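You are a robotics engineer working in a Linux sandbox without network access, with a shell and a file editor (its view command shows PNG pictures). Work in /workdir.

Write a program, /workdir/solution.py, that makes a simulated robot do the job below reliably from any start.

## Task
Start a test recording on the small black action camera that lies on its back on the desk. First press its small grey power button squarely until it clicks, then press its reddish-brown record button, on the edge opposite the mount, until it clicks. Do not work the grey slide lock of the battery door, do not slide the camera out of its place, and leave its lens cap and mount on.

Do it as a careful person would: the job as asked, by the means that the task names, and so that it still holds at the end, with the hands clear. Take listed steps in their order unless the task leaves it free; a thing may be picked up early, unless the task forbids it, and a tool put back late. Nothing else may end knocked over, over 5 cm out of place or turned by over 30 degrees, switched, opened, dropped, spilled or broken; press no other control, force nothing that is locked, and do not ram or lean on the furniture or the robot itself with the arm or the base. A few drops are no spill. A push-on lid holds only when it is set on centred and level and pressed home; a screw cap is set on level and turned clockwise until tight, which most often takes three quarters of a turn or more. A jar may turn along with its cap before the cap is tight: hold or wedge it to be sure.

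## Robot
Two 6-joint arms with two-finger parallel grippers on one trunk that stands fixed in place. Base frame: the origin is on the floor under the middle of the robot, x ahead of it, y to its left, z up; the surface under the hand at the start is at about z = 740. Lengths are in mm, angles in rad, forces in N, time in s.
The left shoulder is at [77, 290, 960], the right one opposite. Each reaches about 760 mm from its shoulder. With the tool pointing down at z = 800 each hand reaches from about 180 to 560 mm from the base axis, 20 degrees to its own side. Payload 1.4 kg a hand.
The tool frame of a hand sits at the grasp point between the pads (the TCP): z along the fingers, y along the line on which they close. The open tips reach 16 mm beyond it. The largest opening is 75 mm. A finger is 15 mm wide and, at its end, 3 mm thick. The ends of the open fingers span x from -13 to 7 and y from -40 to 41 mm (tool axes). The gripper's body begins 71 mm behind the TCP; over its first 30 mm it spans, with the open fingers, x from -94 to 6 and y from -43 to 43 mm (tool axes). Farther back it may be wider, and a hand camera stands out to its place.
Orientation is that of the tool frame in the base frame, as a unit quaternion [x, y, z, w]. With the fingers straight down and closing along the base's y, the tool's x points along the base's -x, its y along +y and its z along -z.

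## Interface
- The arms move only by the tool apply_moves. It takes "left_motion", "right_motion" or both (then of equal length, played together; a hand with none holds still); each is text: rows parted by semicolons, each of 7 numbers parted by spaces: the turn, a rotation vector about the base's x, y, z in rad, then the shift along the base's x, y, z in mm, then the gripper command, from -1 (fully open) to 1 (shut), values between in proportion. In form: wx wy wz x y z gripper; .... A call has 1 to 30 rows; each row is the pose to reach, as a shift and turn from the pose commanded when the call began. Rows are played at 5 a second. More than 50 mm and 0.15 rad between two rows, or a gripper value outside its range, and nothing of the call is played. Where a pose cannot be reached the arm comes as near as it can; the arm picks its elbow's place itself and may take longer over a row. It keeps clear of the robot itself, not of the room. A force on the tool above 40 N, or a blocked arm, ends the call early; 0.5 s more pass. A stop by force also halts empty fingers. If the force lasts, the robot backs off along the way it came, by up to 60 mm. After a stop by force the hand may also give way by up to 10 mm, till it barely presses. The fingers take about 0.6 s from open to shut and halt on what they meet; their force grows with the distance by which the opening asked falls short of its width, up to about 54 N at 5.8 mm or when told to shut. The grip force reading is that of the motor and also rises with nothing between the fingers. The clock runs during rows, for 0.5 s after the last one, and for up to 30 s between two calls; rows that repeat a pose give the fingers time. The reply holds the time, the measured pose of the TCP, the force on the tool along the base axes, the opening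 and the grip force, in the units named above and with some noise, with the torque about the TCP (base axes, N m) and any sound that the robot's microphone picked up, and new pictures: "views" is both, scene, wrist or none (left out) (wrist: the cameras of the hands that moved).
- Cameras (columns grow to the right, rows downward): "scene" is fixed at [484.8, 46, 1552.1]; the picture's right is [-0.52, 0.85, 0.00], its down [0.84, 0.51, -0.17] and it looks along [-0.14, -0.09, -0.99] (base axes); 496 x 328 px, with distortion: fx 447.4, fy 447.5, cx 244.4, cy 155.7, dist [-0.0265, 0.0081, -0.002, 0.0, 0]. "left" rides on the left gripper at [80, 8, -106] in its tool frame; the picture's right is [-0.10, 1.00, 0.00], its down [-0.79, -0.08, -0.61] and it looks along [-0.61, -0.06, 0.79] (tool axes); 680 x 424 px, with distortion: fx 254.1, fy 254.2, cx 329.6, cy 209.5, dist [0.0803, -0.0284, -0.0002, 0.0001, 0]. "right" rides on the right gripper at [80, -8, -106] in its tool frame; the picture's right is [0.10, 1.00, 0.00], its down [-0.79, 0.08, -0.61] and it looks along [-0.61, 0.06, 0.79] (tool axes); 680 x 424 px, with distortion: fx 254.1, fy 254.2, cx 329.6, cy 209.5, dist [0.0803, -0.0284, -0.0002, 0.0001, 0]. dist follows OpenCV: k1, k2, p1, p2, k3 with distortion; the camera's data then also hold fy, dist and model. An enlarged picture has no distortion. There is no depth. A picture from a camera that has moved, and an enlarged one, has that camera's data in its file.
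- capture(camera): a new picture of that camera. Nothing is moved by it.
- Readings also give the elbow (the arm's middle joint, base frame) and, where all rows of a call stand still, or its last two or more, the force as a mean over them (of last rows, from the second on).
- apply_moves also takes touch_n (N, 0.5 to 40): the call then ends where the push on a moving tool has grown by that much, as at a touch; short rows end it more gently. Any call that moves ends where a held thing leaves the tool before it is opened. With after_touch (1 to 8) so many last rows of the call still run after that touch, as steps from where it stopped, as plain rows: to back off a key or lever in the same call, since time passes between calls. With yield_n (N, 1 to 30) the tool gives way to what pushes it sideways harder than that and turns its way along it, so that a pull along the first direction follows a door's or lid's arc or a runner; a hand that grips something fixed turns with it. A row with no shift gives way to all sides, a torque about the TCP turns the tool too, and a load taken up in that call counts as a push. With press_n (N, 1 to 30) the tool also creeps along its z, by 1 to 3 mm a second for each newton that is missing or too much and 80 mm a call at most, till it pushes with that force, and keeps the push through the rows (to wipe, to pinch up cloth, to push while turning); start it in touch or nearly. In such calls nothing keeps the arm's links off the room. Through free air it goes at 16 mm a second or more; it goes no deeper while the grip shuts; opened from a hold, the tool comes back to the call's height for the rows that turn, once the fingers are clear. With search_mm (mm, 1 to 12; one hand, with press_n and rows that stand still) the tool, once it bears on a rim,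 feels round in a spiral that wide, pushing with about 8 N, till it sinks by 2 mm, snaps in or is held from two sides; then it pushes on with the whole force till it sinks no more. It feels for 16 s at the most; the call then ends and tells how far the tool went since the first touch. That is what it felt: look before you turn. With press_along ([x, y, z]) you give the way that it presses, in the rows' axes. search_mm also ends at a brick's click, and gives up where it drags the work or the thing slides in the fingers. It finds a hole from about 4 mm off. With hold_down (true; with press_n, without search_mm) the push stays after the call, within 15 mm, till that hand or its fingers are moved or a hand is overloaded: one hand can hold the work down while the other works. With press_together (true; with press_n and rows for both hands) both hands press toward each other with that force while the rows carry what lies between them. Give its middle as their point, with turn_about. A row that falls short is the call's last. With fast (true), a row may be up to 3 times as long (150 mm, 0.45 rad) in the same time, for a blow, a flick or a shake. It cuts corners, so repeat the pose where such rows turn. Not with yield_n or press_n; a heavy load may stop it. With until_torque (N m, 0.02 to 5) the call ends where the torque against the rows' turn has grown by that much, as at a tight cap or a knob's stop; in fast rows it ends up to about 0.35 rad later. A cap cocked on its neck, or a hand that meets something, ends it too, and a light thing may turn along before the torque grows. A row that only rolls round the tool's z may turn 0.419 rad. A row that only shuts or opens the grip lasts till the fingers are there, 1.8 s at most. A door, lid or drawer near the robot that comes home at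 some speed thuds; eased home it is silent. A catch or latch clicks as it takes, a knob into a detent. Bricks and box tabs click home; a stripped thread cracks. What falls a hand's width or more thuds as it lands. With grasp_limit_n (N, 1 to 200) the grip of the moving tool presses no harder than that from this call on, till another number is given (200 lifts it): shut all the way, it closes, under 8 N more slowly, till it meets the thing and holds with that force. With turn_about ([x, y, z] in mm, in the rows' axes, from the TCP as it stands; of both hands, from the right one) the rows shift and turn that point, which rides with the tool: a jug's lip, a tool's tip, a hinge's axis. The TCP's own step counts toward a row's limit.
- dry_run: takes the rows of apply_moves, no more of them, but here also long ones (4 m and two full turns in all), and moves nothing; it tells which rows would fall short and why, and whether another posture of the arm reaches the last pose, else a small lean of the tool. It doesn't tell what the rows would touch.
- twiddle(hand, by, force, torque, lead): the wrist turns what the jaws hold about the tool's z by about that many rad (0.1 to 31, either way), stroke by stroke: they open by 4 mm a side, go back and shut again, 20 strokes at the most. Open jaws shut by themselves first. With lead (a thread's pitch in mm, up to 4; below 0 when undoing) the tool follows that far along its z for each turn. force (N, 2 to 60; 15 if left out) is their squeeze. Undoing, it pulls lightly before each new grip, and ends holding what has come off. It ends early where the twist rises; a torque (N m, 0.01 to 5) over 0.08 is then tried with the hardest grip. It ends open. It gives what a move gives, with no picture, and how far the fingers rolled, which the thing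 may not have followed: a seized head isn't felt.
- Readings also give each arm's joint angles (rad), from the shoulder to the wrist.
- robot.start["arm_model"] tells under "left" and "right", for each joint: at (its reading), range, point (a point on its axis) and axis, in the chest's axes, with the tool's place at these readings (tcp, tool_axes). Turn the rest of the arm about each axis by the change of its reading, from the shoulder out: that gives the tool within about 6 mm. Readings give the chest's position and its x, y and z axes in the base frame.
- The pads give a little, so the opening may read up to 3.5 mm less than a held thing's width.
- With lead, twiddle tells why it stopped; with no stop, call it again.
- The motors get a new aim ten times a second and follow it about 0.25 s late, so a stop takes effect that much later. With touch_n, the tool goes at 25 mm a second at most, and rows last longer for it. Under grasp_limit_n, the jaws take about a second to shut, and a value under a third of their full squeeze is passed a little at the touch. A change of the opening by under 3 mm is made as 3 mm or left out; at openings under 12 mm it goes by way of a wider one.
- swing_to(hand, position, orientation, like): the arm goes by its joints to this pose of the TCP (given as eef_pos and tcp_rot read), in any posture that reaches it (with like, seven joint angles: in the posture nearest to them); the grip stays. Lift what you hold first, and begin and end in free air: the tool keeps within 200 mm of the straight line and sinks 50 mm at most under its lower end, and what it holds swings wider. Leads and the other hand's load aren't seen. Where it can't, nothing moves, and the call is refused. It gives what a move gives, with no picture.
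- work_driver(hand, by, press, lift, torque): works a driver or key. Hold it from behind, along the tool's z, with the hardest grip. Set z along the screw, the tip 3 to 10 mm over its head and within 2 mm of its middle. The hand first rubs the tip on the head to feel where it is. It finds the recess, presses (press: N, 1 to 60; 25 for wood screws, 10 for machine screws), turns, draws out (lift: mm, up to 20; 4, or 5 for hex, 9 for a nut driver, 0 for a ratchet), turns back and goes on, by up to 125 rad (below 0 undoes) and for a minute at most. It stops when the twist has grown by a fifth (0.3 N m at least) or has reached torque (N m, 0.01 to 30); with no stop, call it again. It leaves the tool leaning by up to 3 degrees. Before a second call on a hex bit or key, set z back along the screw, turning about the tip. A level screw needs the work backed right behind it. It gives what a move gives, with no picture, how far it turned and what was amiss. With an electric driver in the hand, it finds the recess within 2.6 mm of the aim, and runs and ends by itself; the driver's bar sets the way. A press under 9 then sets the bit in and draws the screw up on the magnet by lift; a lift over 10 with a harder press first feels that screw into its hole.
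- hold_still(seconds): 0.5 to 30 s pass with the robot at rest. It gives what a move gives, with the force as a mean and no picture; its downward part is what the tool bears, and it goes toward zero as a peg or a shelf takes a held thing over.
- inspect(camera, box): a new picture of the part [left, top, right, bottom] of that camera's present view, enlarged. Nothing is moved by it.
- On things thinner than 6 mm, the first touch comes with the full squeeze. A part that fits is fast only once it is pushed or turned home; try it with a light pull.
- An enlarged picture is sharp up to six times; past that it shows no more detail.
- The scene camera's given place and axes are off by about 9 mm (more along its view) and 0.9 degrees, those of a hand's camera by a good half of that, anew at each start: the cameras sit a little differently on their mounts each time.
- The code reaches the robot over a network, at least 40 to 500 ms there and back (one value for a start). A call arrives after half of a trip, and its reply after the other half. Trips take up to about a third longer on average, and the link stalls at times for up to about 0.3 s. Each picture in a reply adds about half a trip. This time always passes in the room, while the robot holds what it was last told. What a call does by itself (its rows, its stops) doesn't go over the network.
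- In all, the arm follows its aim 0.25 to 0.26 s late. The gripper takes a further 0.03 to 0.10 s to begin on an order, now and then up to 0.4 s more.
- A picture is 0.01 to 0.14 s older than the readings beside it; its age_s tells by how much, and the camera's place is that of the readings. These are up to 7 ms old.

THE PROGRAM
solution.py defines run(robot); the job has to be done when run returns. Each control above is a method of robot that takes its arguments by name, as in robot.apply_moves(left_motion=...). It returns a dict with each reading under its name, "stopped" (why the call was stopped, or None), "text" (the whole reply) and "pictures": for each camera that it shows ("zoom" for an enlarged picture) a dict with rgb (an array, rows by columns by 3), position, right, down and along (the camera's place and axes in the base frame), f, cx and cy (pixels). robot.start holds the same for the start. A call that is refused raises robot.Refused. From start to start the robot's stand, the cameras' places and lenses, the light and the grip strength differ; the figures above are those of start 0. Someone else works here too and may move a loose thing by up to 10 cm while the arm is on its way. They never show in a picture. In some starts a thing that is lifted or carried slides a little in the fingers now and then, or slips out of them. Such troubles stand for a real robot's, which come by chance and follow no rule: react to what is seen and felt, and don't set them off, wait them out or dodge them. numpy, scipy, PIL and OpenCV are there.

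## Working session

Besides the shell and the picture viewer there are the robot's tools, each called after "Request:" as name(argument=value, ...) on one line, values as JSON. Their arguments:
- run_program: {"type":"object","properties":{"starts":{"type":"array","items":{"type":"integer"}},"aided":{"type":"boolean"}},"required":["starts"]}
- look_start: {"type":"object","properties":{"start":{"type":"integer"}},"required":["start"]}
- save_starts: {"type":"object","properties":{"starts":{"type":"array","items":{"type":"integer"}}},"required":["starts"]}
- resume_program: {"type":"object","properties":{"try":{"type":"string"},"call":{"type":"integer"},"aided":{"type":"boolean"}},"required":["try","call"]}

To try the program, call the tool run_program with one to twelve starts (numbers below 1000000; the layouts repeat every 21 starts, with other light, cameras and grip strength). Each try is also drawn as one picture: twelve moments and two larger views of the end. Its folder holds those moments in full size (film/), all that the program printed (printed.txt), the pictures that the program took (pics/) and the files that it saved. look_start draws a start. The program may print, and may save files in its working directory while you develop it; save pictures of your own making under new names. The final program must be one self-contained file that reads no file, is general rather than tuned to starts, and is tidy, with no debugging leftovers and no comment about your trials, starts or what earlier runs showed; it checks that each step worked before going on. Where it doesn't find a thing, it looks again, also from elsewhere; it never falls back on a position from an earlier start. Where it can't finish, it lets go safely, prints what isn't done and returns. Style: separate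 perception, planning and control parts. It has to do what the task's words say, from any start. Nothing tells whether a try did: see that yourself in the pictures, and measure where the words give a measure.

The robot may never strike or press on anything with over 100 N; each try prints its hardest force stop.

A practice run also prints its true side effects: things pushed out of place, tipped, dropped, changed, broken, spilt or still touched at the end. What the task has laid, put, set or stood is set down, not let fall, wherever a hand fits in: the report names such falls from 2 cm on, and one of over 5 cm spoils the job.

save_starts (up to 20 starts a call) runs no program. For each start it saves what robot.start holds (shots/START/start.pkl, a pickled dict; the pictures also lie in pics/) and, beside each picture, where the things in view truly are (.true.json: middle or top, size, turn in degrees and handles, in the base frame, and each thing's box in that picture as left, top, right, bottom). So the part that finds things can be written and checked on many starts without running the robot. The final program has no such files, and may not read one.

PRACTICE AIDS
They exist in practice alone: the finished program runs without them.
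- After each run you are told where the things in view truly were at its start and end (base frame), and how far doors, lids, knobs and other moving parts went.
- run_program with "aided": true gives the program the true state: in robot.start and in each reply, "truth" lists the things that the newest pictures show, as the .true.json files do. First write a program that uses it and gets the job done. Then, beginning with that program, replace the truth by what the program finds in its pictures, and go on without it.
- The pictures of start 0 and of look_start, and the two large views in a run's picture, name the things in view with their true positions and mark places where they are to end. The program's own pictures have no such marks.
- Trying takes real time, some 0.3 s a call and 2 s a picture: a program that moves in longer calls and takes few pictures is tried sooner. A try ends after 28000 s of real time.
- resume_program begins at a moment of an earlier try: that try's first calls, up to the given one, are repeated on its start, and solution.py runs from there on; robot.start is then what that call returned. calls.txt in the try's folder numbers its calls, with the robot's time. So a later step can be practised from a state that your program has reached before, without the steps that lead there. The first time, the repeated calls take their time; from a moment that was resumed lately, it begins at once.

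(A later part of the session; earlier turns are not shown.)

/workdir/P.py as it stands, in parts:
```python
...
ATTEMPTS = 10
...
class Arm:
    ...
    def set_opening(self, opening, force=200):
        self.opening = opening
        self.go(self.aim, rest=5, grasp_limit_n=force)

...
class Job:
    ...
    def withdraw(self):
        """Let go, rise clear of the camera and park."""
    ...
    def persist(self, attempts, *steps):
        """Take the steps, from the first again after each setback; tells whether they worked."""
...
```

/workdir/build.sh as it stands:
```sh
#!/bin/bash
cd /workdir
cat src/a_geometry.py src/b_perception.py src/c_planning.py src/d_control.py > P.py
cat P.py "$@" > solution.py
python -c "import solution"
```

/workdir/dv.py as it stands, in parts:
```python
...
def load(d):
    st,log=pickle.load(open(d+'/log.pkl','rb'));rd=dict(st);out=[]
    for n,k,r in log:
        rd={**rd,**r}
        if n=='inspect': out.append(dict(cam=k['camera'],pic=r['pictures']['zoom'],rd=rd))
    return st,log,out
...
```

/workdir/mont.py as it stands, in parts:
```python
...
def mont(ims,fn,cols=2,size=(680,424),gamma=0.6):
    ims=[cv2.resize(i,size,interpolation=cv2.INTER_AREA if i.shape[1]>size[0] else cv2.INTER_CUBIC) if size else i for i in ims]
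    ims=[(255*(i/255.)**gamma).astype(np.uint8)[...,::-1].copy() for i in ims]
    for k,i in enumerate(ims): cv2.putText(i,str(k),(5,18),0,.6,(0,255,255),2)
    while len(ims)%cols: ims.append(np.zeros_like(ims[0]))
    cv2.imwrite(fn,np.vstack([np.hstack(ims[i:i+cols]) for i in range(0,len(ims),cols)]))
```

View /workdir/runs/022_start24/film.png

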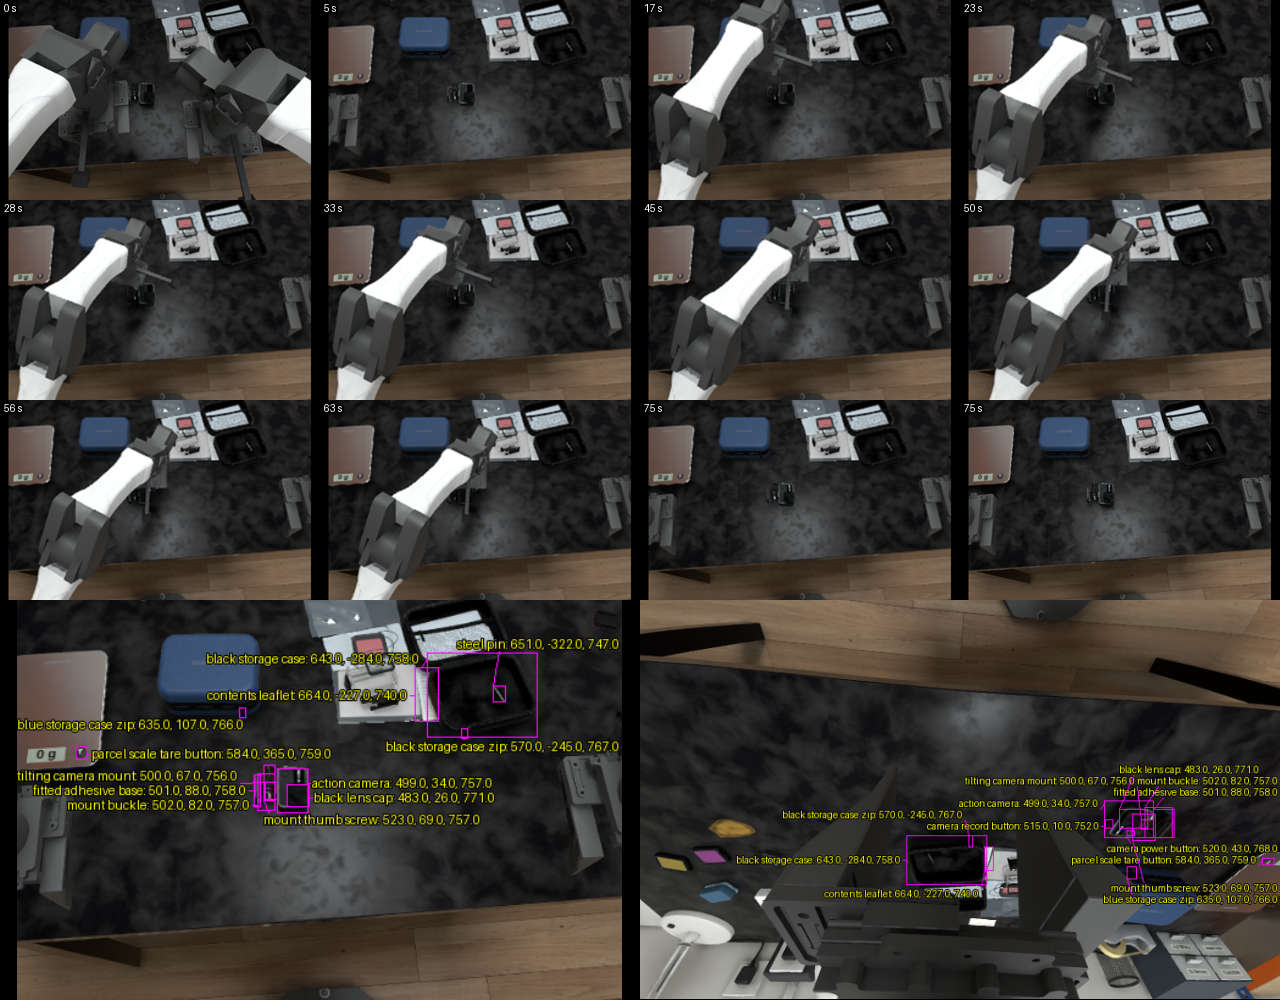

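View /workdir/pics/z.png

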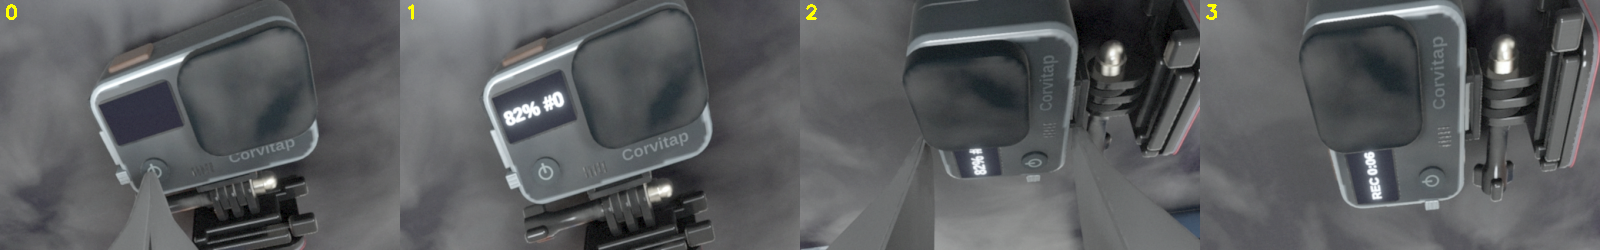

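```bash
cd /workdir && cat mont.py && cat runs/022_start24/calls.txt | cut -c1-140 | tail -22
```

```text
import cv2,numpy as np,pickle,sys
def mont(ims,fn,cols=2,size=(680,424),gamma=0.6):
    ims=[cv2.resize(i,size,interpolation=cv2.INTER_AREA if i.shape[1]>size[0] else cv2.INTER_CUBIC) if size else i for i in ims]
    ims=[(255*(i/255.)**gamma).astype(np.uint8)[...,::-1].copy() for i in ims]
    for k,i in enumerate(ims): cv2.putText(i,str(k),(5,18),0,.6,(0,255,255),2)
    while len(ims)%cols: ims.append(np.zeros_like(ims[0]))
    cv2.imwrite(fn,np.vstack([np.hstack(ims[i:i+cols]) for i in range(0,len(ims),cols)]))
43 48.3 s inspect
44 49.8 s apply_moves
45 50.0 s inspect
46 51.3 s apply_moves
47 51.4 s inspect
48 53.2 s apply_moves
49 53.3 s inspect
50 54.6 s apply_moves
51 54.8 s inspect
52 56.1 s apply_moves
53 56.3 s inspect
54 57.6 s apply_moves
55 57.7 s inspect
56 60.3 s apply_moves
57 62.7 s apply_moves
58 65.4 s apply_moves
59 65.5 s inspect
60 68.7 s apply_moves
61 68.8 s inspect
62 71.0 s apply_moves
63 71.1 s inspect
64 74.7 s apply_moves
```

```bash
cd /workdir && cat > src/x_fallback.py <<'EOF'


def run(robot):
    j = Job(robot)
    j.scene.scan = lambda: None
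    fails = [1]
    real = Arm.measure_fingers
    def flaky(self):
        if fails:
            fails.pop()
            self.set_opening(0)
            return False
        return real(self)
    Arm.measure_fingers = flaky
    global record_goals
    goals = record_goals
    record_goals = lambda c, s: [(cost, g) for cost, g in goals(c, s)]
    print("recording", j.persist(ATTEMPTS, j.withdraw, j.switch_on, j.start_recording)); j.withdraw()
    Arm.measure_fingers = real
EOF
./build.sh src/x_fallback.py src/z_dev.py
```

```text
(no output)
```

Request:
run_program(starts=[25,26,27], aided=true)

```text
start 25: the program ran to its end; ended at 349 s after 396 calls; force stops 0; side effects: none; picture: runs/023_start25/film.png
truly, at the start (base frame, mm): black storage case zip middle [620.0, -195.0, 767.0], slid to 0.0 (shut 104.0, open 0.0); black lens cap middle [533.0, 76.0, 771.0], turned -3.0 degrees; fitted adhesive base middle [552.0, 138.0, 758.0], turned -6.0 degrees; action camera middle [549.0, 84.0, 757.0], turned -3.0 degrees; mount buckle middle [553.0, 131.0, 757.0], turned to 0.0 degrees (shut 0.0, open 50.0); tilting camera mount middle [551.0, 116.0, 756.0], turned -3.0 degrees; mount thumb screw middle [574.0, 118.0, 757.0], turned to 0.0 degrees (shut 0.0, open 180.0); housing buckle middle [695.0, -81.0, 757.0], turned to 0.0 degrees (shut 0.0, open -50.0); black storage case middle [693.0, -234.0, 758.0], turned -80.0 degrees; housing thumb screw middle [700.0, -55.0, 757.0], turned to 0.0 degrees (shut 0.0, open 180.0); contents leaflet middle [714.0, -177.0, 740.0], its own corners [[662.0, -139.0, 740.0], [661.0, -213.0, 740.0], [766.0, -214.0, 740.0], [767.0, -140.0, 741.0]], 100% lying open; steel pin middle [701.0,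 -272.0, 747.0], turned -70.0 degrees; grey lens cloth middle [728.0, -72.0, 741.0], its own corners [[678.0, -3.0, 741.0], [672.0, -136.0, 743.0], [777.0, -141.0, 742.0], [784.0, -7.0, 741.0]], 100% lying open; clear cloth sleeve middle [728.0, -67.0, 741.0]; clear dive housing middle [732.0, -62.0, 764.0], turned -78.0 degrees; housing latch middle [731.0, -19.0, 754.0], turned to -0.0 degrees (shut 0.0, open 80.0)
truly, at the end (base frame, mm): camera record button middle [565.0, 59.0, 752.0], slid to -0.0 (shut 0.0, open 1.0); fitted adhesive base middle [552.0, 138.0, 758.0], turned -6.0 degrees; mount buckle middle [553.0, 131.0, 757.0], turned to 0.0 degrees (shut 0.0, open 50.0); parcel scale tare button middle [634.0, 415.0, 759.0], slid to -0.0 (shut 0.0, open 2.0); tilting camera mount middle [551.0, 116.0, 756.0], turned -3.0 degrees; black lens cap middle [533.0, 76.0, 771.0], turned -3.0 degrees
truly, parts that move: black storage case zip slides from 104 (shut) to 0 (open) mm: 0 at the start, 0 to 0 on the way, 0 at the end; mount buckle turns from 0 (shut) to 50 (open) degrees: 0 at the start, 0 to 0 on the way, 0 at the end; mount thumb screw turns from 0 (shut) to 180 (open) degrees: 0 at the start, 0 to 0 on the way, 0 at the end; housing buckle turns from 0 (shut) to -50 (open) degrees: 0 at the start, 0 to 0 on the way, 0 at the end; housing thumb screw turns from 0 (shut) to 180 (open) degrees: 0 at the start, 0 to 0 on the way, 0 at the end; housing latch turns from 0 (shut) to 80 (open) degrees: -0 at the start, -0 to -0 on the way, -0 at the end; parcel scale tare button slides from 0 (shut) to 2 (open) mm: -0 at the start, -0 to -0 on the way, -0 at the end; blue storage case lid turns from 0 (shut) to 180 (open) degrees: -0 at the start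, -0 to -0 on the way, -0 at the end
Setback: the camera is not to be seen
Setback: the camera is not to be seen
Setback: the camera is not to be seen
Setback: the camera is not to be seen
Setback: the camera is not to be seen
Setback: the camera is not to be seen
Setback: the camera is not to be seen
Setback: the camera is not to be seen
Setback: the camera is not to be seen
Setback: the camera is not to be seen
recording False

start 26: the program ran to its end; ended at 189 s after 336 calls; force stops 0; side effects: none; picture: runs/023_start26/film.png
truly, at the start (base frame, mm): camera power button middle [570.0, 42.0, 768.0], slid to -0.0 (shut 0.0, open 1.0); camera record button middle [565.0, 9.0, 752.0], slid to -0.0 (shut 0.0, open 1.0); fitted adhesive base middle [552.0, 88.0, 758.0], turned -6.0 degrees; mount buckle middle [553.0, 81.0, 757.0], turned to 0.0 degrees (shut 0.0, open 50.0); tilting camera mount middle [551.0, 66.0, 756.0], turned -3.0 degrees; black lens cap middle [533.0, 26.0, 771.0], turned -3.0 degrees; mount thumb screw middle [574.0, 68.0, 757.0], turned to 0.0 degrees (shut 0.0, open 180.0); action camera middle [549.0, 34.0, 757.0], turned -3.0 degrees; parcel scale tare button middle [634.0, 365.0, 759.0], slid to -0.0 (shut 0.0, open 2.0); blue storage case zip middle [685.0, 107.0, 766.0], slid to 104.0 (shut 104.0, open 0.0); black storage case zip middle [620.0, -245.0, 767.0], slid to 0.0 (shut 104.0, open 0.0); blue storage case lid middle [754.0, 154.0, 799.0], turned to -0.0 degrees (shut 0.0, open 180.0); housing buckle middle [695.0, -131.0, 757.0], turned to 0.0 degrees (shut 0.0, open -50.0); blue storage case middle [753.0, 154.0, 758.0], turned -94.0 degrees; housing thumb screw middle [700.0, -105.0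, 757.0], turned to 0.0 degrees (shut 0.0, open 180.0); parcel scale middle [720.0, 420.0, 749.0], turned -90.0 degrees
truly, at the end (base frame, mm): camera power button middle [570.0, 42.0, 768.0], slid to -0.0 (shut 0.0, open 1.0); camera record button middle [565.0, 9.0, 752.0], slid to -0.0 (shut 0.0, open 1.0); parcel scale tare button middle [634.0, 365.0, 759.0], slid to -0.0 (shut 0.0, open 2.0); black storage case zip middle [620.0, -245.0, 767.0], slid to 0.0 (shut 104.0, open 0.0)
truly, parts that move: camera power button slides from 0 (shut) to 1 (open) mm: -0 at the start, -0 to -0 on the way, -0 at the end; camera record button slides from 0 (shut) to 1 (open) mm: -0 at the start, -0 to -0 on the way, -0 at the end; mount buckle turns from 0 (shut) to 50 (open) degrees: 0 at the start, 0 to 0 on the way, 0 at the end; mount thumb screw turns from 0 (shut) to 180 (open) degrees: 0 at the start, 0 to 0 on the way, 0 at the end; parcel scale tare button slides from 0 (shut) to 2 (open) mm: -0 at the start, -0 to -0 on the way, -0 at the end; blue storage case zip slides from 104 (shut) to 0 (open) mm: 104 at the start, 104 to 104 on the way, 104 at the end; black storage case zip slides from 104 (shut) to 0 (open) mm: 0 at the start, 0 to 0 on the way, 0 at the end; blue storage case lid turns from 0 (shut) to 180 (open) degrees: -0 at the start, -0 to -0 on the way, -0 at the end
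Setback: the camera is not to be seen
Setback: the camera is not to be seen
Setback: the camera is not to be seen
Setback: the camera is not to be seen
Setback: the camera is not to be seen
Setback: the camera is not to be seen
Setback: the camera is not to be seen
Setback: the camera is not to be seen
Setback: the camera is not to be seen
Setback: the camera is not to be seen
recording False

start 27: the program ran to its end; ended at 318 s after 130 calls; force stops 0; side effects: none; picture: runs/023_start27/film.png
truly, at the start (base frame, mm): camera power button middle [520.0, 42.0, 768.0], slid to -0.0 (shut 0.0, open 1.0); camera record button middle [515.0, 9.0, 752.0], slid to -0.0 (shut 0.0, open 1.0); fitted adhesive base middle [501.0, 87.0, 758.0], turned -6.0 degrees; black lens cap middle [483.0, 25.0, 771.0], turned -3.0 degrees; mount buckle middle [503.0, 81.0, 757.0], turned to 0.0 degrees (shut 0.0, open 50.0); tilting camera mount middle [501.0, 66.0, 756.0], turned -3.0 degrees; action camera middle [499.0, 33.0, 757.0], turned -3.0 degrees; mount thumb screw middle [524.0, 67.0, 757.0], turned to 0.0 degrees (shut 0.0, open 180.0); black storage case zip middle [570.0, -245.0, 767.0], slid to 0.0 (shut 104.0, open 0.0); blue storage case zip middle [635.0, 107.0, 766.0], slid to 104.0 (shut 104.0, open 0.0); blue storage case lid middle [704.0, 154.0, 799.0], turned to -0.0 degrees (shut 0.0, open 180.0); parcel scale tare button middle [584.0, 365.0, 759.0], slid to -0.0 (shut 0.0, open 2.0); housing buckle middle [645.0, -131.0, 757.0], turned to 0.0 degrees (shut 0.0, open -50.0); blue storage case middle [703.0, 154.0, 758.0], turned -94.0 degrees; black storage case middle [643.0, -284.0, 758.0], turned -80.0 degrees; housing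 thumb screw middle [650.0, -105.0, 757.0], turned to 0.0 degrees (shut 0.0, open 180.0)
truly, at the end (base frame, mm): camera power button middle [520.0, 42.0, 768.0], slid to -0.0 (shut 0.0, open 1.0); camera record button middle [515.0, 9.0, 752.0], slid to -0.0 (shut 0.0, open 1.0); parcel scale tare button middle [584.0, 365.0, 759.0], slid to -0.0 (shut 0.0, open 2.0); black storage case zip middle [570.0, -245.0, 767.0], slid to 0.0 (shut 104.0, open 0.0); fitted adhesive base middle [501.0, 87.0, 758.0], turned -6.0 degrees; mount buckle middle [503.0, 81.0, 757.0], turned to 0.0 degrees (shut 0.0, open 50.0); thumb screw middle [607.0, -536.0, 747.0], turned -60.0 degrees
truly, parts that move: camera power button slides from 0 (shut) to 1 (open) mm: -0 at the start, -0 to -0 on the way, -0 at the end; camera record button slides from 0 (shut) to 1 (open) mm: -0 at the start, -0 to -0 on the way, -0 at the end; mount buckle turns from 0 (shut) to 50 (open) degrees: 0 at the start, 0 to 0 on the way, 0 at the end; mount thumb screw turns from 0 (shut) to 180 (open) degrees: 0 at the start, 0 to 0 on the way, 0 at the end; black storage case zip slides from 104 (shut) to 0 (open) mm: 0 at the start, 0 to 0 on the way, 0 at the end; blue storage case zip slides from 104 (shut) to 0 (open) mm: 104 at the start, 104 to 104 on the way, 104 at the end; blue storage case lid turns from 0 (shut) to 180 (open) degrees: -0 at the start, -0 to -0 on the way, -0 at the end; parcel scale tare button slides from 0 (shut) to 2 (open) mm: -0 at the start, -0 to -0 on the way, -0 at the end
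Setback: the fingers did not get to their place
Setback: the fingers did not get to their place
Setback: the fingers did not get to their place
Setback: the fingers did not get to their place
Setback: the fingers did not get to their place
Setback: the fingers did not get to their place
Setback: the fingers did not get to their place
Setback: the fingers did not get to their place
Setback: the fingers did not get to their place
Setback: the fingers did not get to their place
recording False
```

```bash
cd /workdir && head -30 runs/023_start27/trace.txt | cut -c1-200; python - <<'EOF'
import pickle
from mont import *
for s in (25,26):
    st,log=pickle.load(open(f'runs/023_start{s}/log.pkl','rb'))
    ims=[r['pictures']['zoom']['rgb'] for n,k,r in log if n=='inspect'][:20]
    print([ (n,k.get('camera'),k.get('box')) for n,k,r in log][:40])
    mont(ims,f'pics/f{s}.png',cols=5,size=(320,200))
EOF
```

```text
SEARCH [487.5  31.  765.5]
FINGERS [ 1.3 -2.4 -2. ] [-0.4  1.5 -0.1]
tip [-34.  -72.8  73.8] rot [-7.7 -5.1 -1.8] 0.97 [1.  1.  0.9 1.  1. ] F [-3.8 -3.3  0.2] lead [  39.   294.2 -461.5  171.6 -141.5   38.6] lit 1.05
AIM right 12 [494.5  33.5 767.9]
tip [-34.3 -71.8  51.8] rot [-7.3 -3.9 -1.6] 0.97 [1.  1.  0.9 1.  1. ] F [-5.  -2.8  0.1] lead [  38.9  291.2 -462.3  173.6 -145.6   41.3] lit 1.05
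tip [-34.6 -72.1  36.9] rot [-7.2 -3.6 -1.6] 0.97 [1.  1.  0.9 1.  1. ] F [-3.4 -2.4  0.4] lead [  41.2  283.2 -459.9  175.6 -140.4   42. ] lit 1.05
tip [-33.9 -71.8  74.5] rot [-7.8 -4.9 -2. ] 0.97 [1.  1.  0.9 1.  1. ] F [-5.5 -2.6 -0.3] lead [  40.1  280.9 -429.3  148.3 -143.8   38.5] lit 1.05
AIM right 14 [494.4  33.4 767.6]
tip [-32.9 -71.6  51.8] rot [-7.2 -4.1 -1.8] 0.97 [1.  1.  0.9 1.  1. ] F [-4.3 -3.6 -0.3] lead [  40.4  278.8 -435.3  160.9 -145.3   42.3] lit 1.05
tip [-32.1 -71.8  36.8] rot [-7.2 -4.  -2.1] 0.98 [1.  1.  0.9 1.  1. ] F [-4.5 -3.6  0.1] lead [  40.6  272.3 -436.8  169.4 -145.9   39.1] lit 1.05
tip [-34.4 -71.8  74.1] rot [-7.7 -5.2 -1.8] 0.97 [1.  1.  0.9 1.  1. ] F [-4.5 -3.   0.2] lead [  40.4  285.9 -438.6  158.5 -143.6   40.6] lit 1.05
AIM right 14 [494.5  33.2 767.6]
tip [-32.5 -71.8  50.5] rot [-7.3 -3.9 -2.1] 0.97 [1.  1.  0.9 1.  1. ] F [-2.5 -1.4 -0.4] lead [  39.1  272.8 -429.8  156.6 -146.3   38.2] lit 1.06
tip [-33.9 -71.5  37. ] rot [-7.2 -3.9 -2.1] 0.98 [1.  1.  0.9 1.  1. ] F [-4.6 -2.1  0.6] lead [  38.9  274.9 -440.7  168.2 -145.2   37. ] lit 1.05
tip [-32.5 -70.8  74.2] rot [-7.7 -5.5 -1.8] 0.97 [1.  1.  0.9 1.  1. ] F [-4.7 -4.1  0.5] lead [  39.8  282.7 -435.   162.1 -143.7   41.4] lit 1.05
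AIM right 14 [494.4  33.4 767.6]
tip [-33.  -71.2  52.7] rot [-7.1 -3.9 -1.9] 0.97 [1.  1.  0.9 1.  1. ] F [1.4 0.5 0. ] lead [  40.   279.  -431.   154.2 -143.8   40.9] lit 1.05
tip [-33.4 -71.2  37.4] rot [-7.1 -3.7 -2. ] 0.98 [1.  1.  0.9 1.  1. ] F [-2.1 -1.   0.9] lead [  39.8  273.  -434.2  160.5 -142.3   37.5] lit 1.05
tip [-35.4 -70.8  74.6] rot [-7.6 -5.1 -1.9] 0.97 [1.  1.  0.9 1.  1. ] F [-5.8 -3.7 -0.2] lead [  38.3  287.4 -438.   155.6 -142.8   36.5] lit 1.05
AIM right 14 [494.7  33.3 767.6]
tip [-32.7 -71.9  51. ] rot [-7.1 -4.  -1.9] 0.97 [1.  1.  0.9 1.  1. ] F [-6.2 -4.6  0.2] lead [  41.3  277.  -436.4  162.1 -143.6   40.1] lit 1.05
tip [-32.3 -70.3  37.1] rot [-7.6 -3.9 -1.9] 0.97 [1.  1.  0.9 1.  1. ] F [-4.6 -3.6  0.6] lead [  36.2  268.4 -427.7  159.6 -148.2   39.1] lit 1.04
tip [-35.1 -72.1  73.1] rot [-7.7 -5.1 -2. ] 0.97 [1.  1.  0.9 1.  1. ] F [-4.4 -3.9  0.2] lead [  38.5  285.5 -440.9  158.5 -146.    36.5] lit 1.05
AIM right 14 [494.4  33.3 767.6]
tip [-34.1 -70.1  50.6] rot [-7.1 -3.7 -2. ] 0.97 [1.  1.  0.9 1.  1. ] F [-5.6 -3.8 -0.1] lead [  38.6  275.1 -434.2  159.3 -140.6   37.9] lit 1.05
tip [-33.6 -71.8  36.3] rot [-7.1 -3.7 -1.9] 0.98 [1.  1.  0.9 1.  1. ] F [-4.6 -2.6  0.3] lead [  39.6  270.6 -434.2  162.5 -141.2   38.2] lit 1.06
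tip [-33.8 -72.1  72.8] rot [-7.4 -5.2 -1.9] 0.97 [1.  1.  0.9 1.  1. ] F [-5.7 -3.4 -1.7] lead [  40.8  284.7 -442.5  165.6 -144.1   40.2] lit 1.05
AIM right 14 [494.4  33.3 767.7]
tip [-34.3 -71.6  51. ] rot [-7.1 -3.9 -1.9] 0.97 [1.  1.  0.9 1.  1. ] F [-4.4 -2.7 -0.2] lead [  38.8  279.8 -440.1  163.3 -143.6   39.4] lit 1.04
tip [-32.1 -70.8  37.3] rot [-7.1 -4.  -1.9] 0.98 [1.  1.  0.9 1.  1. ] F [-4.3 -2.9  0.3] lead [  40.7  271.6 -434.4  167.5 -142.4   39.8] lit 1.05
[('apply_moves', None, None), ('apply_moves', None, None), ('apply_moves', None, None), ('inspect', 'left', [60, 141, 361, 329]), ('inspect', 'left', [204, 220, 329, 298]), ('inspect', 'left', [0, 11, 375, 245]), ('inspect', 'left', [0, 151, 293, 334]), ('inspect', 'left', [159, 131, 469, 324]), ('inspect', 'left', [204, 219, 329, 297]), ('inspect', 'left', [113, 229, 365, 386]), ('inspect', 'left', [170, 276, 279, 343]), ('inspect', 'left', [0, 27, 362, 253]), ('inspect', 'left', [0, 73, 162, 175]), ('inspect', 'left', [103, 0, 491, 242]), ('inspect', 'left', [32, 235, 279, 389]), ('inspect', 'left', [197, 222, 455, 383]), ('inspect', 'left', [204, 219, 329, 297]), ('inspect', 'left', [0, 160, 285, 339]), ('inspect', 'left', [265, 120, 584, 319]), ('inspect', 'left', [234, 0, 637, 251]), ('inspect', 'left', [0, 241, 240, 391]), ('inspect', 'left', [285, 215, 549, 380]), ('apply_moves', None, None), ('apply_moves', None, None), ('inspect', 'right', [296, 153, 593, 338]), ('inspect', 'right', [302, 28, 664, 254]), ('inspect', 'right', [189, 142, 495, 332]), ('inspect', 'right', [390, 162, 680, 343]), ('inspect', 'right', [292, 239, 544, 396]), ('inspect', 'right', [171, 11, 546, 245]), ('inspect', 'right', [328, 44, 680, 263]), ('inspect', 'right', [202, 232, 459, 393]), ('inspect', 'right', [378, 246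, 624, 399]), ('inspect', 'right', [77, 131, 391, 327]), ('inspect', 'right', [397, 172, 680, 348]), ('inspect', 'right', [567, 261, 680, 331]), ('inspect', 'right', [32, 0, 419, 241]), ('inspect', 'right', [338, 58, 680, 271]), ('inspect', 'right', [108, 225, 371, 389]), ('inspect', 'right', [438, 252, 680, 402])]
[('apply_moves', None, None), ('apply_moves', None, None), ('apply_moves', None, None), ('inspect', 'left', [61, 151, 358, 337]), ('inspect', 'left', [0, 26, 363, 253]), ('inspect', 'left', [0, 161, 289, 341]), ('inspect', 'left', [160, 142, 465, 332]), ('inspect', 'left', [111, 238, 362, 395]), ('inspect', 'left', [0, 41, 352, 261]), ('inspect', 'left', [108, 10, 483, 244]), ('inspect', 'left', [30, 244, 277, 398]), ('inspect', 'left', [195, 232, 452, 392]), ('inspect', 'left', [0, 169, 282, 346]), ('inspect', 'left', [264, 131, 577, 327]), ('inspect', 'left', [235, 0, 623, 241]), ('inspect', 'left', [0, 250, 241, 400]), ('inspect', 'left', [283, 225, 546, 389]), ('apply_moves', None, None), ('apply_moves', None, None), ('inspect', 'right', [299, 151, 596, 336]), ('inspect', 'right', [305, 25, 669, 252]), ('inspect', 'right', [193, 141, 497, 330]), ('inspect', 'right', [389, 160, 680, 341]), ('inspect', 'right', [295, 237, 546, 394]), ('inspect', 'right', [175, 9, 549, 243]), ('inspect', 'right', [326, 40, 680, 261]), ('inspect', 'right', [206, 231, 462, 390]), ('inspect', 'right', [381, 244, 627, 397]), ('inspect', 'right', [82, 130, 394, 325]), ('inspect', 'right', [396, 169, 680, 346]), ('inspect', 'right', [37, 0, 422, 240]), ('inspect', 'right', [336, 55, 680, 269]), ('inspect', 'right', [113, 224, 374, 387]), ('inspect', 'right', [438, 250, 680, 400]), ('apply_moves', None, None), ('apply_moves', None, None), ('inspect', 'left', [61, 151, 358, 337]), ('inspect',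 'left', [0, 26, 364, 253]), ('inspect', 'left', [0, 161, 290, 342]), ('inspect', 'left', [159, 141, 465, 332])]
```

View /workdir/pics/f25.png

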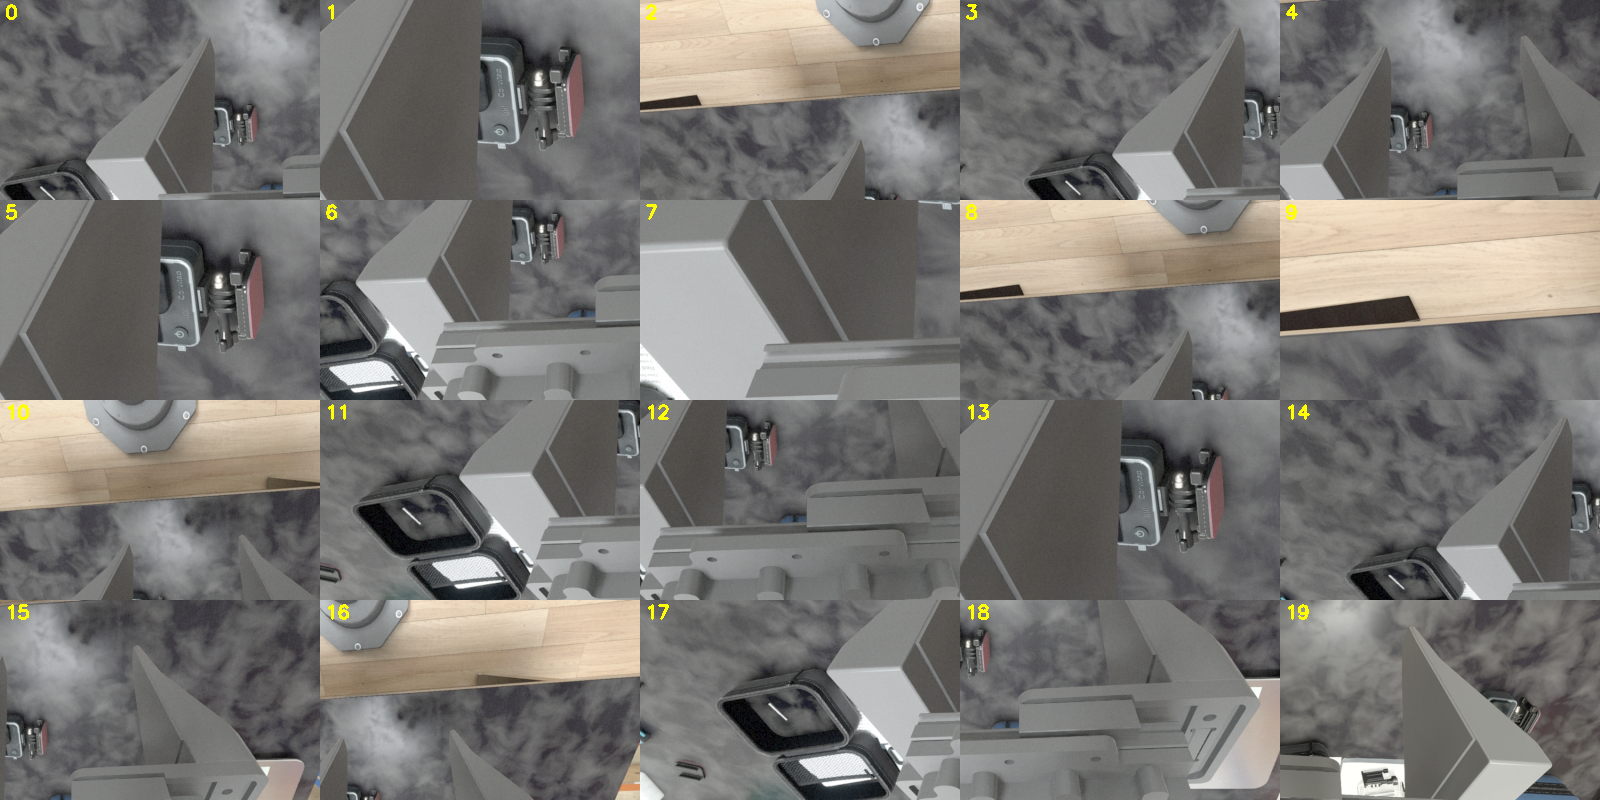

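```bash
cd /workdir && python - <<'EOF'
import pickle,numpy as np
np.set_printoptions(suppress=True,precision=2,linewidth=200)
st,log=pickle.load(open(f'runs/023_start27/log.pkl','rb'))
n0=0
for i,(n,k,r) in enumerate(log[:50]):
    if n!='inspect':
        h='left' if 'left_motion' in k else 'right'
        print(i,n,h,k.get(h+'_motion','').split(';')[-1],len(k.get(h+'_motion','').split(';')),r[h+'_eef_pos'],r['stopped'])
        if n0<8: print('    ',r['text'][:400].replace('\n',' | '), [x for x in r.keys() if not x.startswith(('left','right'))])
        n0+=1
EOF
```

```text
0 apply_moves left 0.00600 0.00200 0.00400 -71.20000 168.80000 43.30000 -1.00000 8 [303.1, 298.2, 978.9] None
     time: 2.4 | left_eef_pos: [303.1, 298.2, 978.9] | left_tcp_rot: [-0.001, 1.0, 0.0, 0.001] | left_contact_force: [3.2, -0.5, 1.4] | left_torque: [0.05, -0.03, 0.09] | left_width: 75.0 | left_finger_force: 0.1 | left_joint angles: [0.007, 0.056, 0.0, 1.773, 1.312, 1.571, 0.009] | left_elbow: [94.9, 300.0, 1224.1] | right_eef_pos: [345.0, -192.6, 972.3] | right_tcp_rot: [-0.001, 1.0, -0.003, 0.002] | right_contact_force:  ['stopped', 'text', 'time', 'chest position', 'chest axes', 'truth', 'pictures']
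1 apply_moves right 0.00600 0.00400 -0.00200 -44.90000 -107.40000 7.60000 -1.00000 5 [302.1, -299.5, 980.0] None
     time: 4.4 | left_eef_pos: [303.0, 298.1, 978.9] | left_tcp_rot: [-0.001, 1.0, 0.0, 0.001] | left_contact_force: [3.9, -0.8, 1.4] | left_torque: [0.05, -0.02, 0.02] | left_width: 75.0 | left_finger_force: 0.1 | left_joint angles: [0.007, 0.056, 0.0, 1.773, 1.312, 1.571, 0.009] | left_elbow: [94.9, 300.0, 1224.1] | right_eef_pos: [302.1, -299.5, 980.0] | right_tcp_rot: [0.002, 1.0, -0.004, 0.002] | right_contact_force: [ ['stopped', 'text', 'time', 'chest position', 'chest axes', 'truth', 'pictures']
2 apply_moves left -0.00000 0.35000 0.00000 90.00000 -170.00000 -20.00000 -1.00000 8 [352.4, 199.8, 967.7] None
     time: 6.4 | left_eef_pos: [352.4, 199.8, 967.7] | left_tcp_rot: [0.003, 0.995, -0.001, -0.096] | left_contact_force: [-5.8, 2.1, -2.3] | left_torque: [0.02, -0.06, -0.06] | left_width: 75.0 | left_finger_force: 0.0 | left_joint angles: [0.267, 0.482, 0.0, 1.325, 1.522, 1.518, 0.255] | left_elbow: [197.0, 262.0, 1194.0] | left hand out of reach, approached as far as the arm can: row 5 (row 5: joint 4 at its end (1 i ['stopped', 'text', 'time', 'chest position', 'chest axes', 'truth', 'pictures']
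18 apply_moves left 0.00000 -0.35000 0.00000 -90.00000 170.00000 20.00000 -1.00000 8 [262.5, 370.1, 987.4] None
     time: 23.1 | left_eef_pos: [262.5, 370.1, 987.4] | left_tcp_rot: [-0.003, 0.998, -0.001, 0.067] | left_contact_force: [3.3, 0.5, 1.4] | left_torque: [0.03, 0.05, 0.02] | left_width: 75.0 | left_finger_force: 0.1 | left_joint angles: [-0.305, -0.178, 0.0, 1.943, 1.248, 1.531, -0.298] | left_elbow: [34.0, 292.1, 1220.1] | right_eef_pos: [301.7, -299.4, 979.8] | right_tcp_rot: [0.002, 1.0, -0.004, 0.001] | right_contact_f ['stopped', 'text', 'time', 'chest position', 'chest axes', 'truth', 'pictures']
19 apply_moves right -0.00000 0.35000 0.00000 90.00000 170.00000 -20.00000 -1.00000 8 [353.1, -201.9, 967.6] None
     time: 25.1 | left_eef_pos: [262.5, 370.1, 987.3] | left_tcp_rot: [-0.003, 0.998, -0.001, 0.067] | left_contact_force: [3.0, 0.3, 1.8] | left_torque: [-0.02, 0.05, 0.04] | left_width: 75.0 | left_finger_force: 0.0 | left_joint angles: [-0.305, -0.178, 0.0, 1.943, 1.248, 1.531, -0.298] | left_elbow: [34.0, 292.1, 1220.1] | right_eef_pos: [353.1, -201.9, 967.6] | right_tcp_rot: [0.0, 0.995, 0.001, -0.099] | right_contact_ ['stopped', 'text', 'time', 'chest position', 'chest axes', 'truth', 'pictures']
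22 apply_moves right 0.02988 -0.36793 -1.15315 123.01383 159.32291 -97.43976 -1.00000 11 [474.4, -41.8, 871.9] None
     time: 30.5 | left_eef_pos: [262.3, 370.0, 987.2] | left_tcp_rot: [-0.003, 0.998, -0.001, 0.067] | left_contact_force: [3.1, -0.2, 1.5] | left_torque: [0.05, 0.04, 0.04] | left_width: 75.0 | left_finger_force: 0.0 | left_joint angles: [-0.305, -0.178, 0.0, 1.944, 1.248, 1.531, -0.298] | left_elbow: [34.0, 292.1, 1220.1] | right_eef_pos: [474.4, -41.8, 871.9] | right_tcp_rot: [0.537, 0.836, 0.071, 0.085] | right_contact_ ['stopped', 'text', 'time', 'chest position', 'chest axes', 'truth', 'pictures']
23 apply_moves right 0.00000 0.00000 0.00000 0.00000 0.00000 0.00000 -1.00000 2 [474.4, -41.7, 871.9] None
     time: 31.9 | left_eef_pos: [262.3, 370.0, 987.2] | left_tcp_rot: [-0.003, 0.998, -0.001, 0.067] | left_contact_force: [1.0, -0.1, 0.7] | left_mean force: [2.73, 0.2, 1.25] | left_torque: [0.03, 0.02, 0.06] | left_width: 75.0 | left_finger_force: 0.0 | left_joint angles: [-0.305, -0.178, 0.0, 1.944, 1.248, 1.529, -0.298] | left_elbow: [34.0, 292.1, 1220.1] | right_eef_pos: [474.4, -41.7, 871.9] | right_tcp_rot: [0.537,  ['stopped', 'text', 'time', 'chest position', 'chest axes', 'truth', 'pictures']
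24 apply_moves right 0.00000 0.00000 0.00000 0.00000 0.00000 0.00000 1.00000 6 [475.7, -40.7, 872.1] None
     time: 34.5 | left_eef_pos: [262.2, 370.0, 987.1] | left_tcp_rot: [-0.003, 0.998, -0.001, 0.067] | left_contact_force: [2.9, -0.5, 1.7] | left_mean force: [2.06, 0.31, 1.27] | left_torque: [-0.01, 0.03, 0.03] | left_width: 75.0 | left_finger_force: 0.1 | left_joint angles: [-0.305, -0.18, 0.0, 1.944, 1.248, 1.529, -0.298] | left_elbow: [34.0, 292.1, 1220.1] | right_eef_pos: [475.7, -40.7, 872.1] | right_tcp_rot: [0.537, ['stopped', 'text', 'time', 'chest position', 'chest axes', 'truth', 'pictures']
25 apply_moves right 0.00000 0.00000 0.00000 -60.00000 0.00000 20.00000 1.00000 4 [415.8, -39.9, 885.1] None
26 apply_moves right 0.00000 0.00000 0.00000 0.00000 0.00000 0.00000 -1.00000 6 [415.8, -40.1, 884.9] None
28 apply_moves right 0.00000 0.00000 0.00000 0.00000 0.00000 0.00000 1.00000 6 [415.8, -40.1, 885.0] None
30 apply_moves right 0.00000 0.00000 0.00000 60.00000 0.00000 -20.00000 1.00000 4 [474.5, -39.4, 871.3] None
32 apply_moves right -0.03251 -0.02009 -0.00833 8.17823 4.26105 -17.30392 1.00000 18 [484.1, -37.2, 853.7] None
34 apply_moves right 0.01306 0.01868 0.00259 -0.33998 3.34934 -22.87467 1.00000 18 [483.8, -34.4, 831.9] None
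36 apply_moves right -0.00046 -0.00200 0.00075 -0.29360 1.29651 -13.75632 1.00000 18 [483.4, -33.6, 816.9] None
38 apply_moves right -0.12158 -0.08113 -0.03021 -34.01712 -70.06092 45.29247 1.00000 7 [445.9, -99.9, 852.3] None
39 apply_moves right -0.14927 0.21594 1.13954 -186.54136 -268.16890 126.08219 1.00000 13 [263.9, -368.3, 983.1] None
40 apply_moves right 0.27098 -0.07820 -1.12528 219.18271 331.27205 -114.93152 1.00000 15 [483.0, -39.5, 873.8] None
42 apply_moves right -0.03344 -0.00887 -0.00877 0.68652 3.41998 -19.91788 1.00000 18 [483.7, -36.6, 854.2] None
44 apply_moves right 0.00972 0.01749 -0.00023 0.44505 1.95560 -23.05898 1.00000 18 [484.8, -34.6, 831.7] None
46 apply_moves right -0.00124 -0.00065 -0.00069 0.01863 1.11517 -13.80273 1.00000 18 [485.2, -33.6, 816.7] None
48 apply_moves right -0.12296 -0.08862 -0.03947 -31.94887 -69.57824 45.67091 1.00000 7 [447.4, -100.1, 851.3] None
49 apply_moves right -0.18359 0.23968 1.15255 -188.38404 -268.18455 126.04020 1.00000 13 [263.0, -369.4, 981.0] None
```

```bash
cd /workdir && python - <<'EOF'
import pickle,numpy as np,glob,re
st,log=pickle.load(open(f'runs/023_start27/log.pkl','rb'))
print(log[2][2]['text'][-700:])
print(st['arm_model']['left']['range'])
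# any non-reading lines in all logs
from collections import Counter
c=Counter()
for d in sorted(glob.glob('runs/*/log.pkl')):
    try: st,log=pickle.load(open(d,'rb'))
    except Exception as e: print(d,e); continue
    for n,k,r in log:
        if n in('apply_moves','swing_to'):
            for l in r['text'].split('\n'):
                if not re.match(r'(time|left_|right_|chest|truth|heard)',l):
                    c[(d.split('/')[1][:3],re.sub(r'[-\d.]+','#',l)[:170])]+=1
for k,v in c.items(): print(v,k)
EOF
```

```text
t angles: [0.267, 0.482, 0.0, 1.325, 1.522, 1.518, 0.255]
left_elbow: [197.0, 262.0, 1194.0]
left hand out of reach, approached as far as the arm can: row 5 (row 5: joint 4 at its end (1 is at the shoulder); short by 23.0 mm and 0.052 rad)
right_eef_pos: [302.1, -299.4, 979.9]
right_tcp_rot: [0.002, 1.0, -0.004, 0.001]
right_contact_force: [4.2, 0.8, 1.4]
right_torque: [-0.03, -0.02, -0.03]
right_width: 75.0
right_finger_force: 0.1
right_joint angles: [0.007, 0.051, 0.0, 1.773, 1.316, 1.58, 0.01]
right_elbow: [93.2, -300.0, 1224.0]
left joints allow a turn about the tool's z of: [2.443, -1.745]
chest position: [0.1, -0.2, 960.1]
chest axes: [[1.0, 0.0, 0.0], [0.0, 1.0, 0.0], [0.0, 0.0, 1.0]]
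[[-2.58309, 3.01942], [-1.53589, 2.05949], [0.0, 0.0], [0.03491, 3.05433], [-1.53589, 1.53589], [0.03491, 3.10669], [-2.05949, 2.05949]]
runs/005_start0/log.pkl too many values to unpack (expected 2)
runs/007_start3/log.pkl too many values to unpack (expected 2)
runs/007_start4/log.pkl too many values to unpack (expected 2)
runs/007_start5/log.pkl too many values to unpack (expected 2)
runs/007_start7/log.pkl too many values to unpack (expected 2)
runs/007_start8/log.pkl too many values to unpack (expected 2)
runs/007_start9/log.pkl too many values to unpack (expected 2)
15 ('008', "left joints allow a turn about the tool's z of: [#, #]")
1 ('008', "right joints allow a turn about the tool's z of: [#, #]")
32 ('009', "left joints allow a turn about the tool's z of: [#, #]")
1 ('009', "right joints allow a turn about the tool's z of: [#, #]")
90 ('011', "left joints allow a turn about the tool's z of: [#, #]")
3 ('011', "right joints allow a turn about the tool's z of: [#, #]")
448 ('016', "left joints allow a turn about the tool's z of: [#, #]")
3 ('016', "right joints allow a turn about the tool's z of: [#, #]")
545 ('017', "left joints allow a turn about the tool's z of: [#, #]")
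4 ('017', "right joints allow a turn about the tool's z of: [#, #]")
293 ('018', "left joints allow a turn about the tool's z of: [#, #]")
8 ('018', "right joints allow a turn about the tool's z of: [#, #]")
368 ('019', "left joints allow a turn about the tool's z of: [#, #]")
92 ('019', "right joints allow a turn about the tool's z of: [#, #]")
212 ('020', "left joints allow a turn about the tool's z of: [#, #]")
74 ('020', "right joints allow a turn about the tool's z of: [#, #]")
101 ('021', "left joints allow a turn about the tool's z of: [#, #]")
6 ('021', "right joints allow a turn about the tool's z of: [#, #]")
35 ('022', "left joints allow a turn about the tool's z of: [#, #]")
1 ('022', "right joints allow a turn about the tool's z of: [#, #]")
45 ('023', "left joints allow a turn about the tool's z of: [#, #]")
110 ('023', "right joints allow a turn about the tool's z of: [#, #]")
3 ('023', 'left hand out of reach, approached as far as the arm can: row # (row #: joint # at its end (# is at the shoulder); short by # mm and # rad)')
3 ('023', 'right hand out of reach, approached as far as the arm can: row # (row #: joint # at its end (# is at the shoulder); short by # mm and # rad)')
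```

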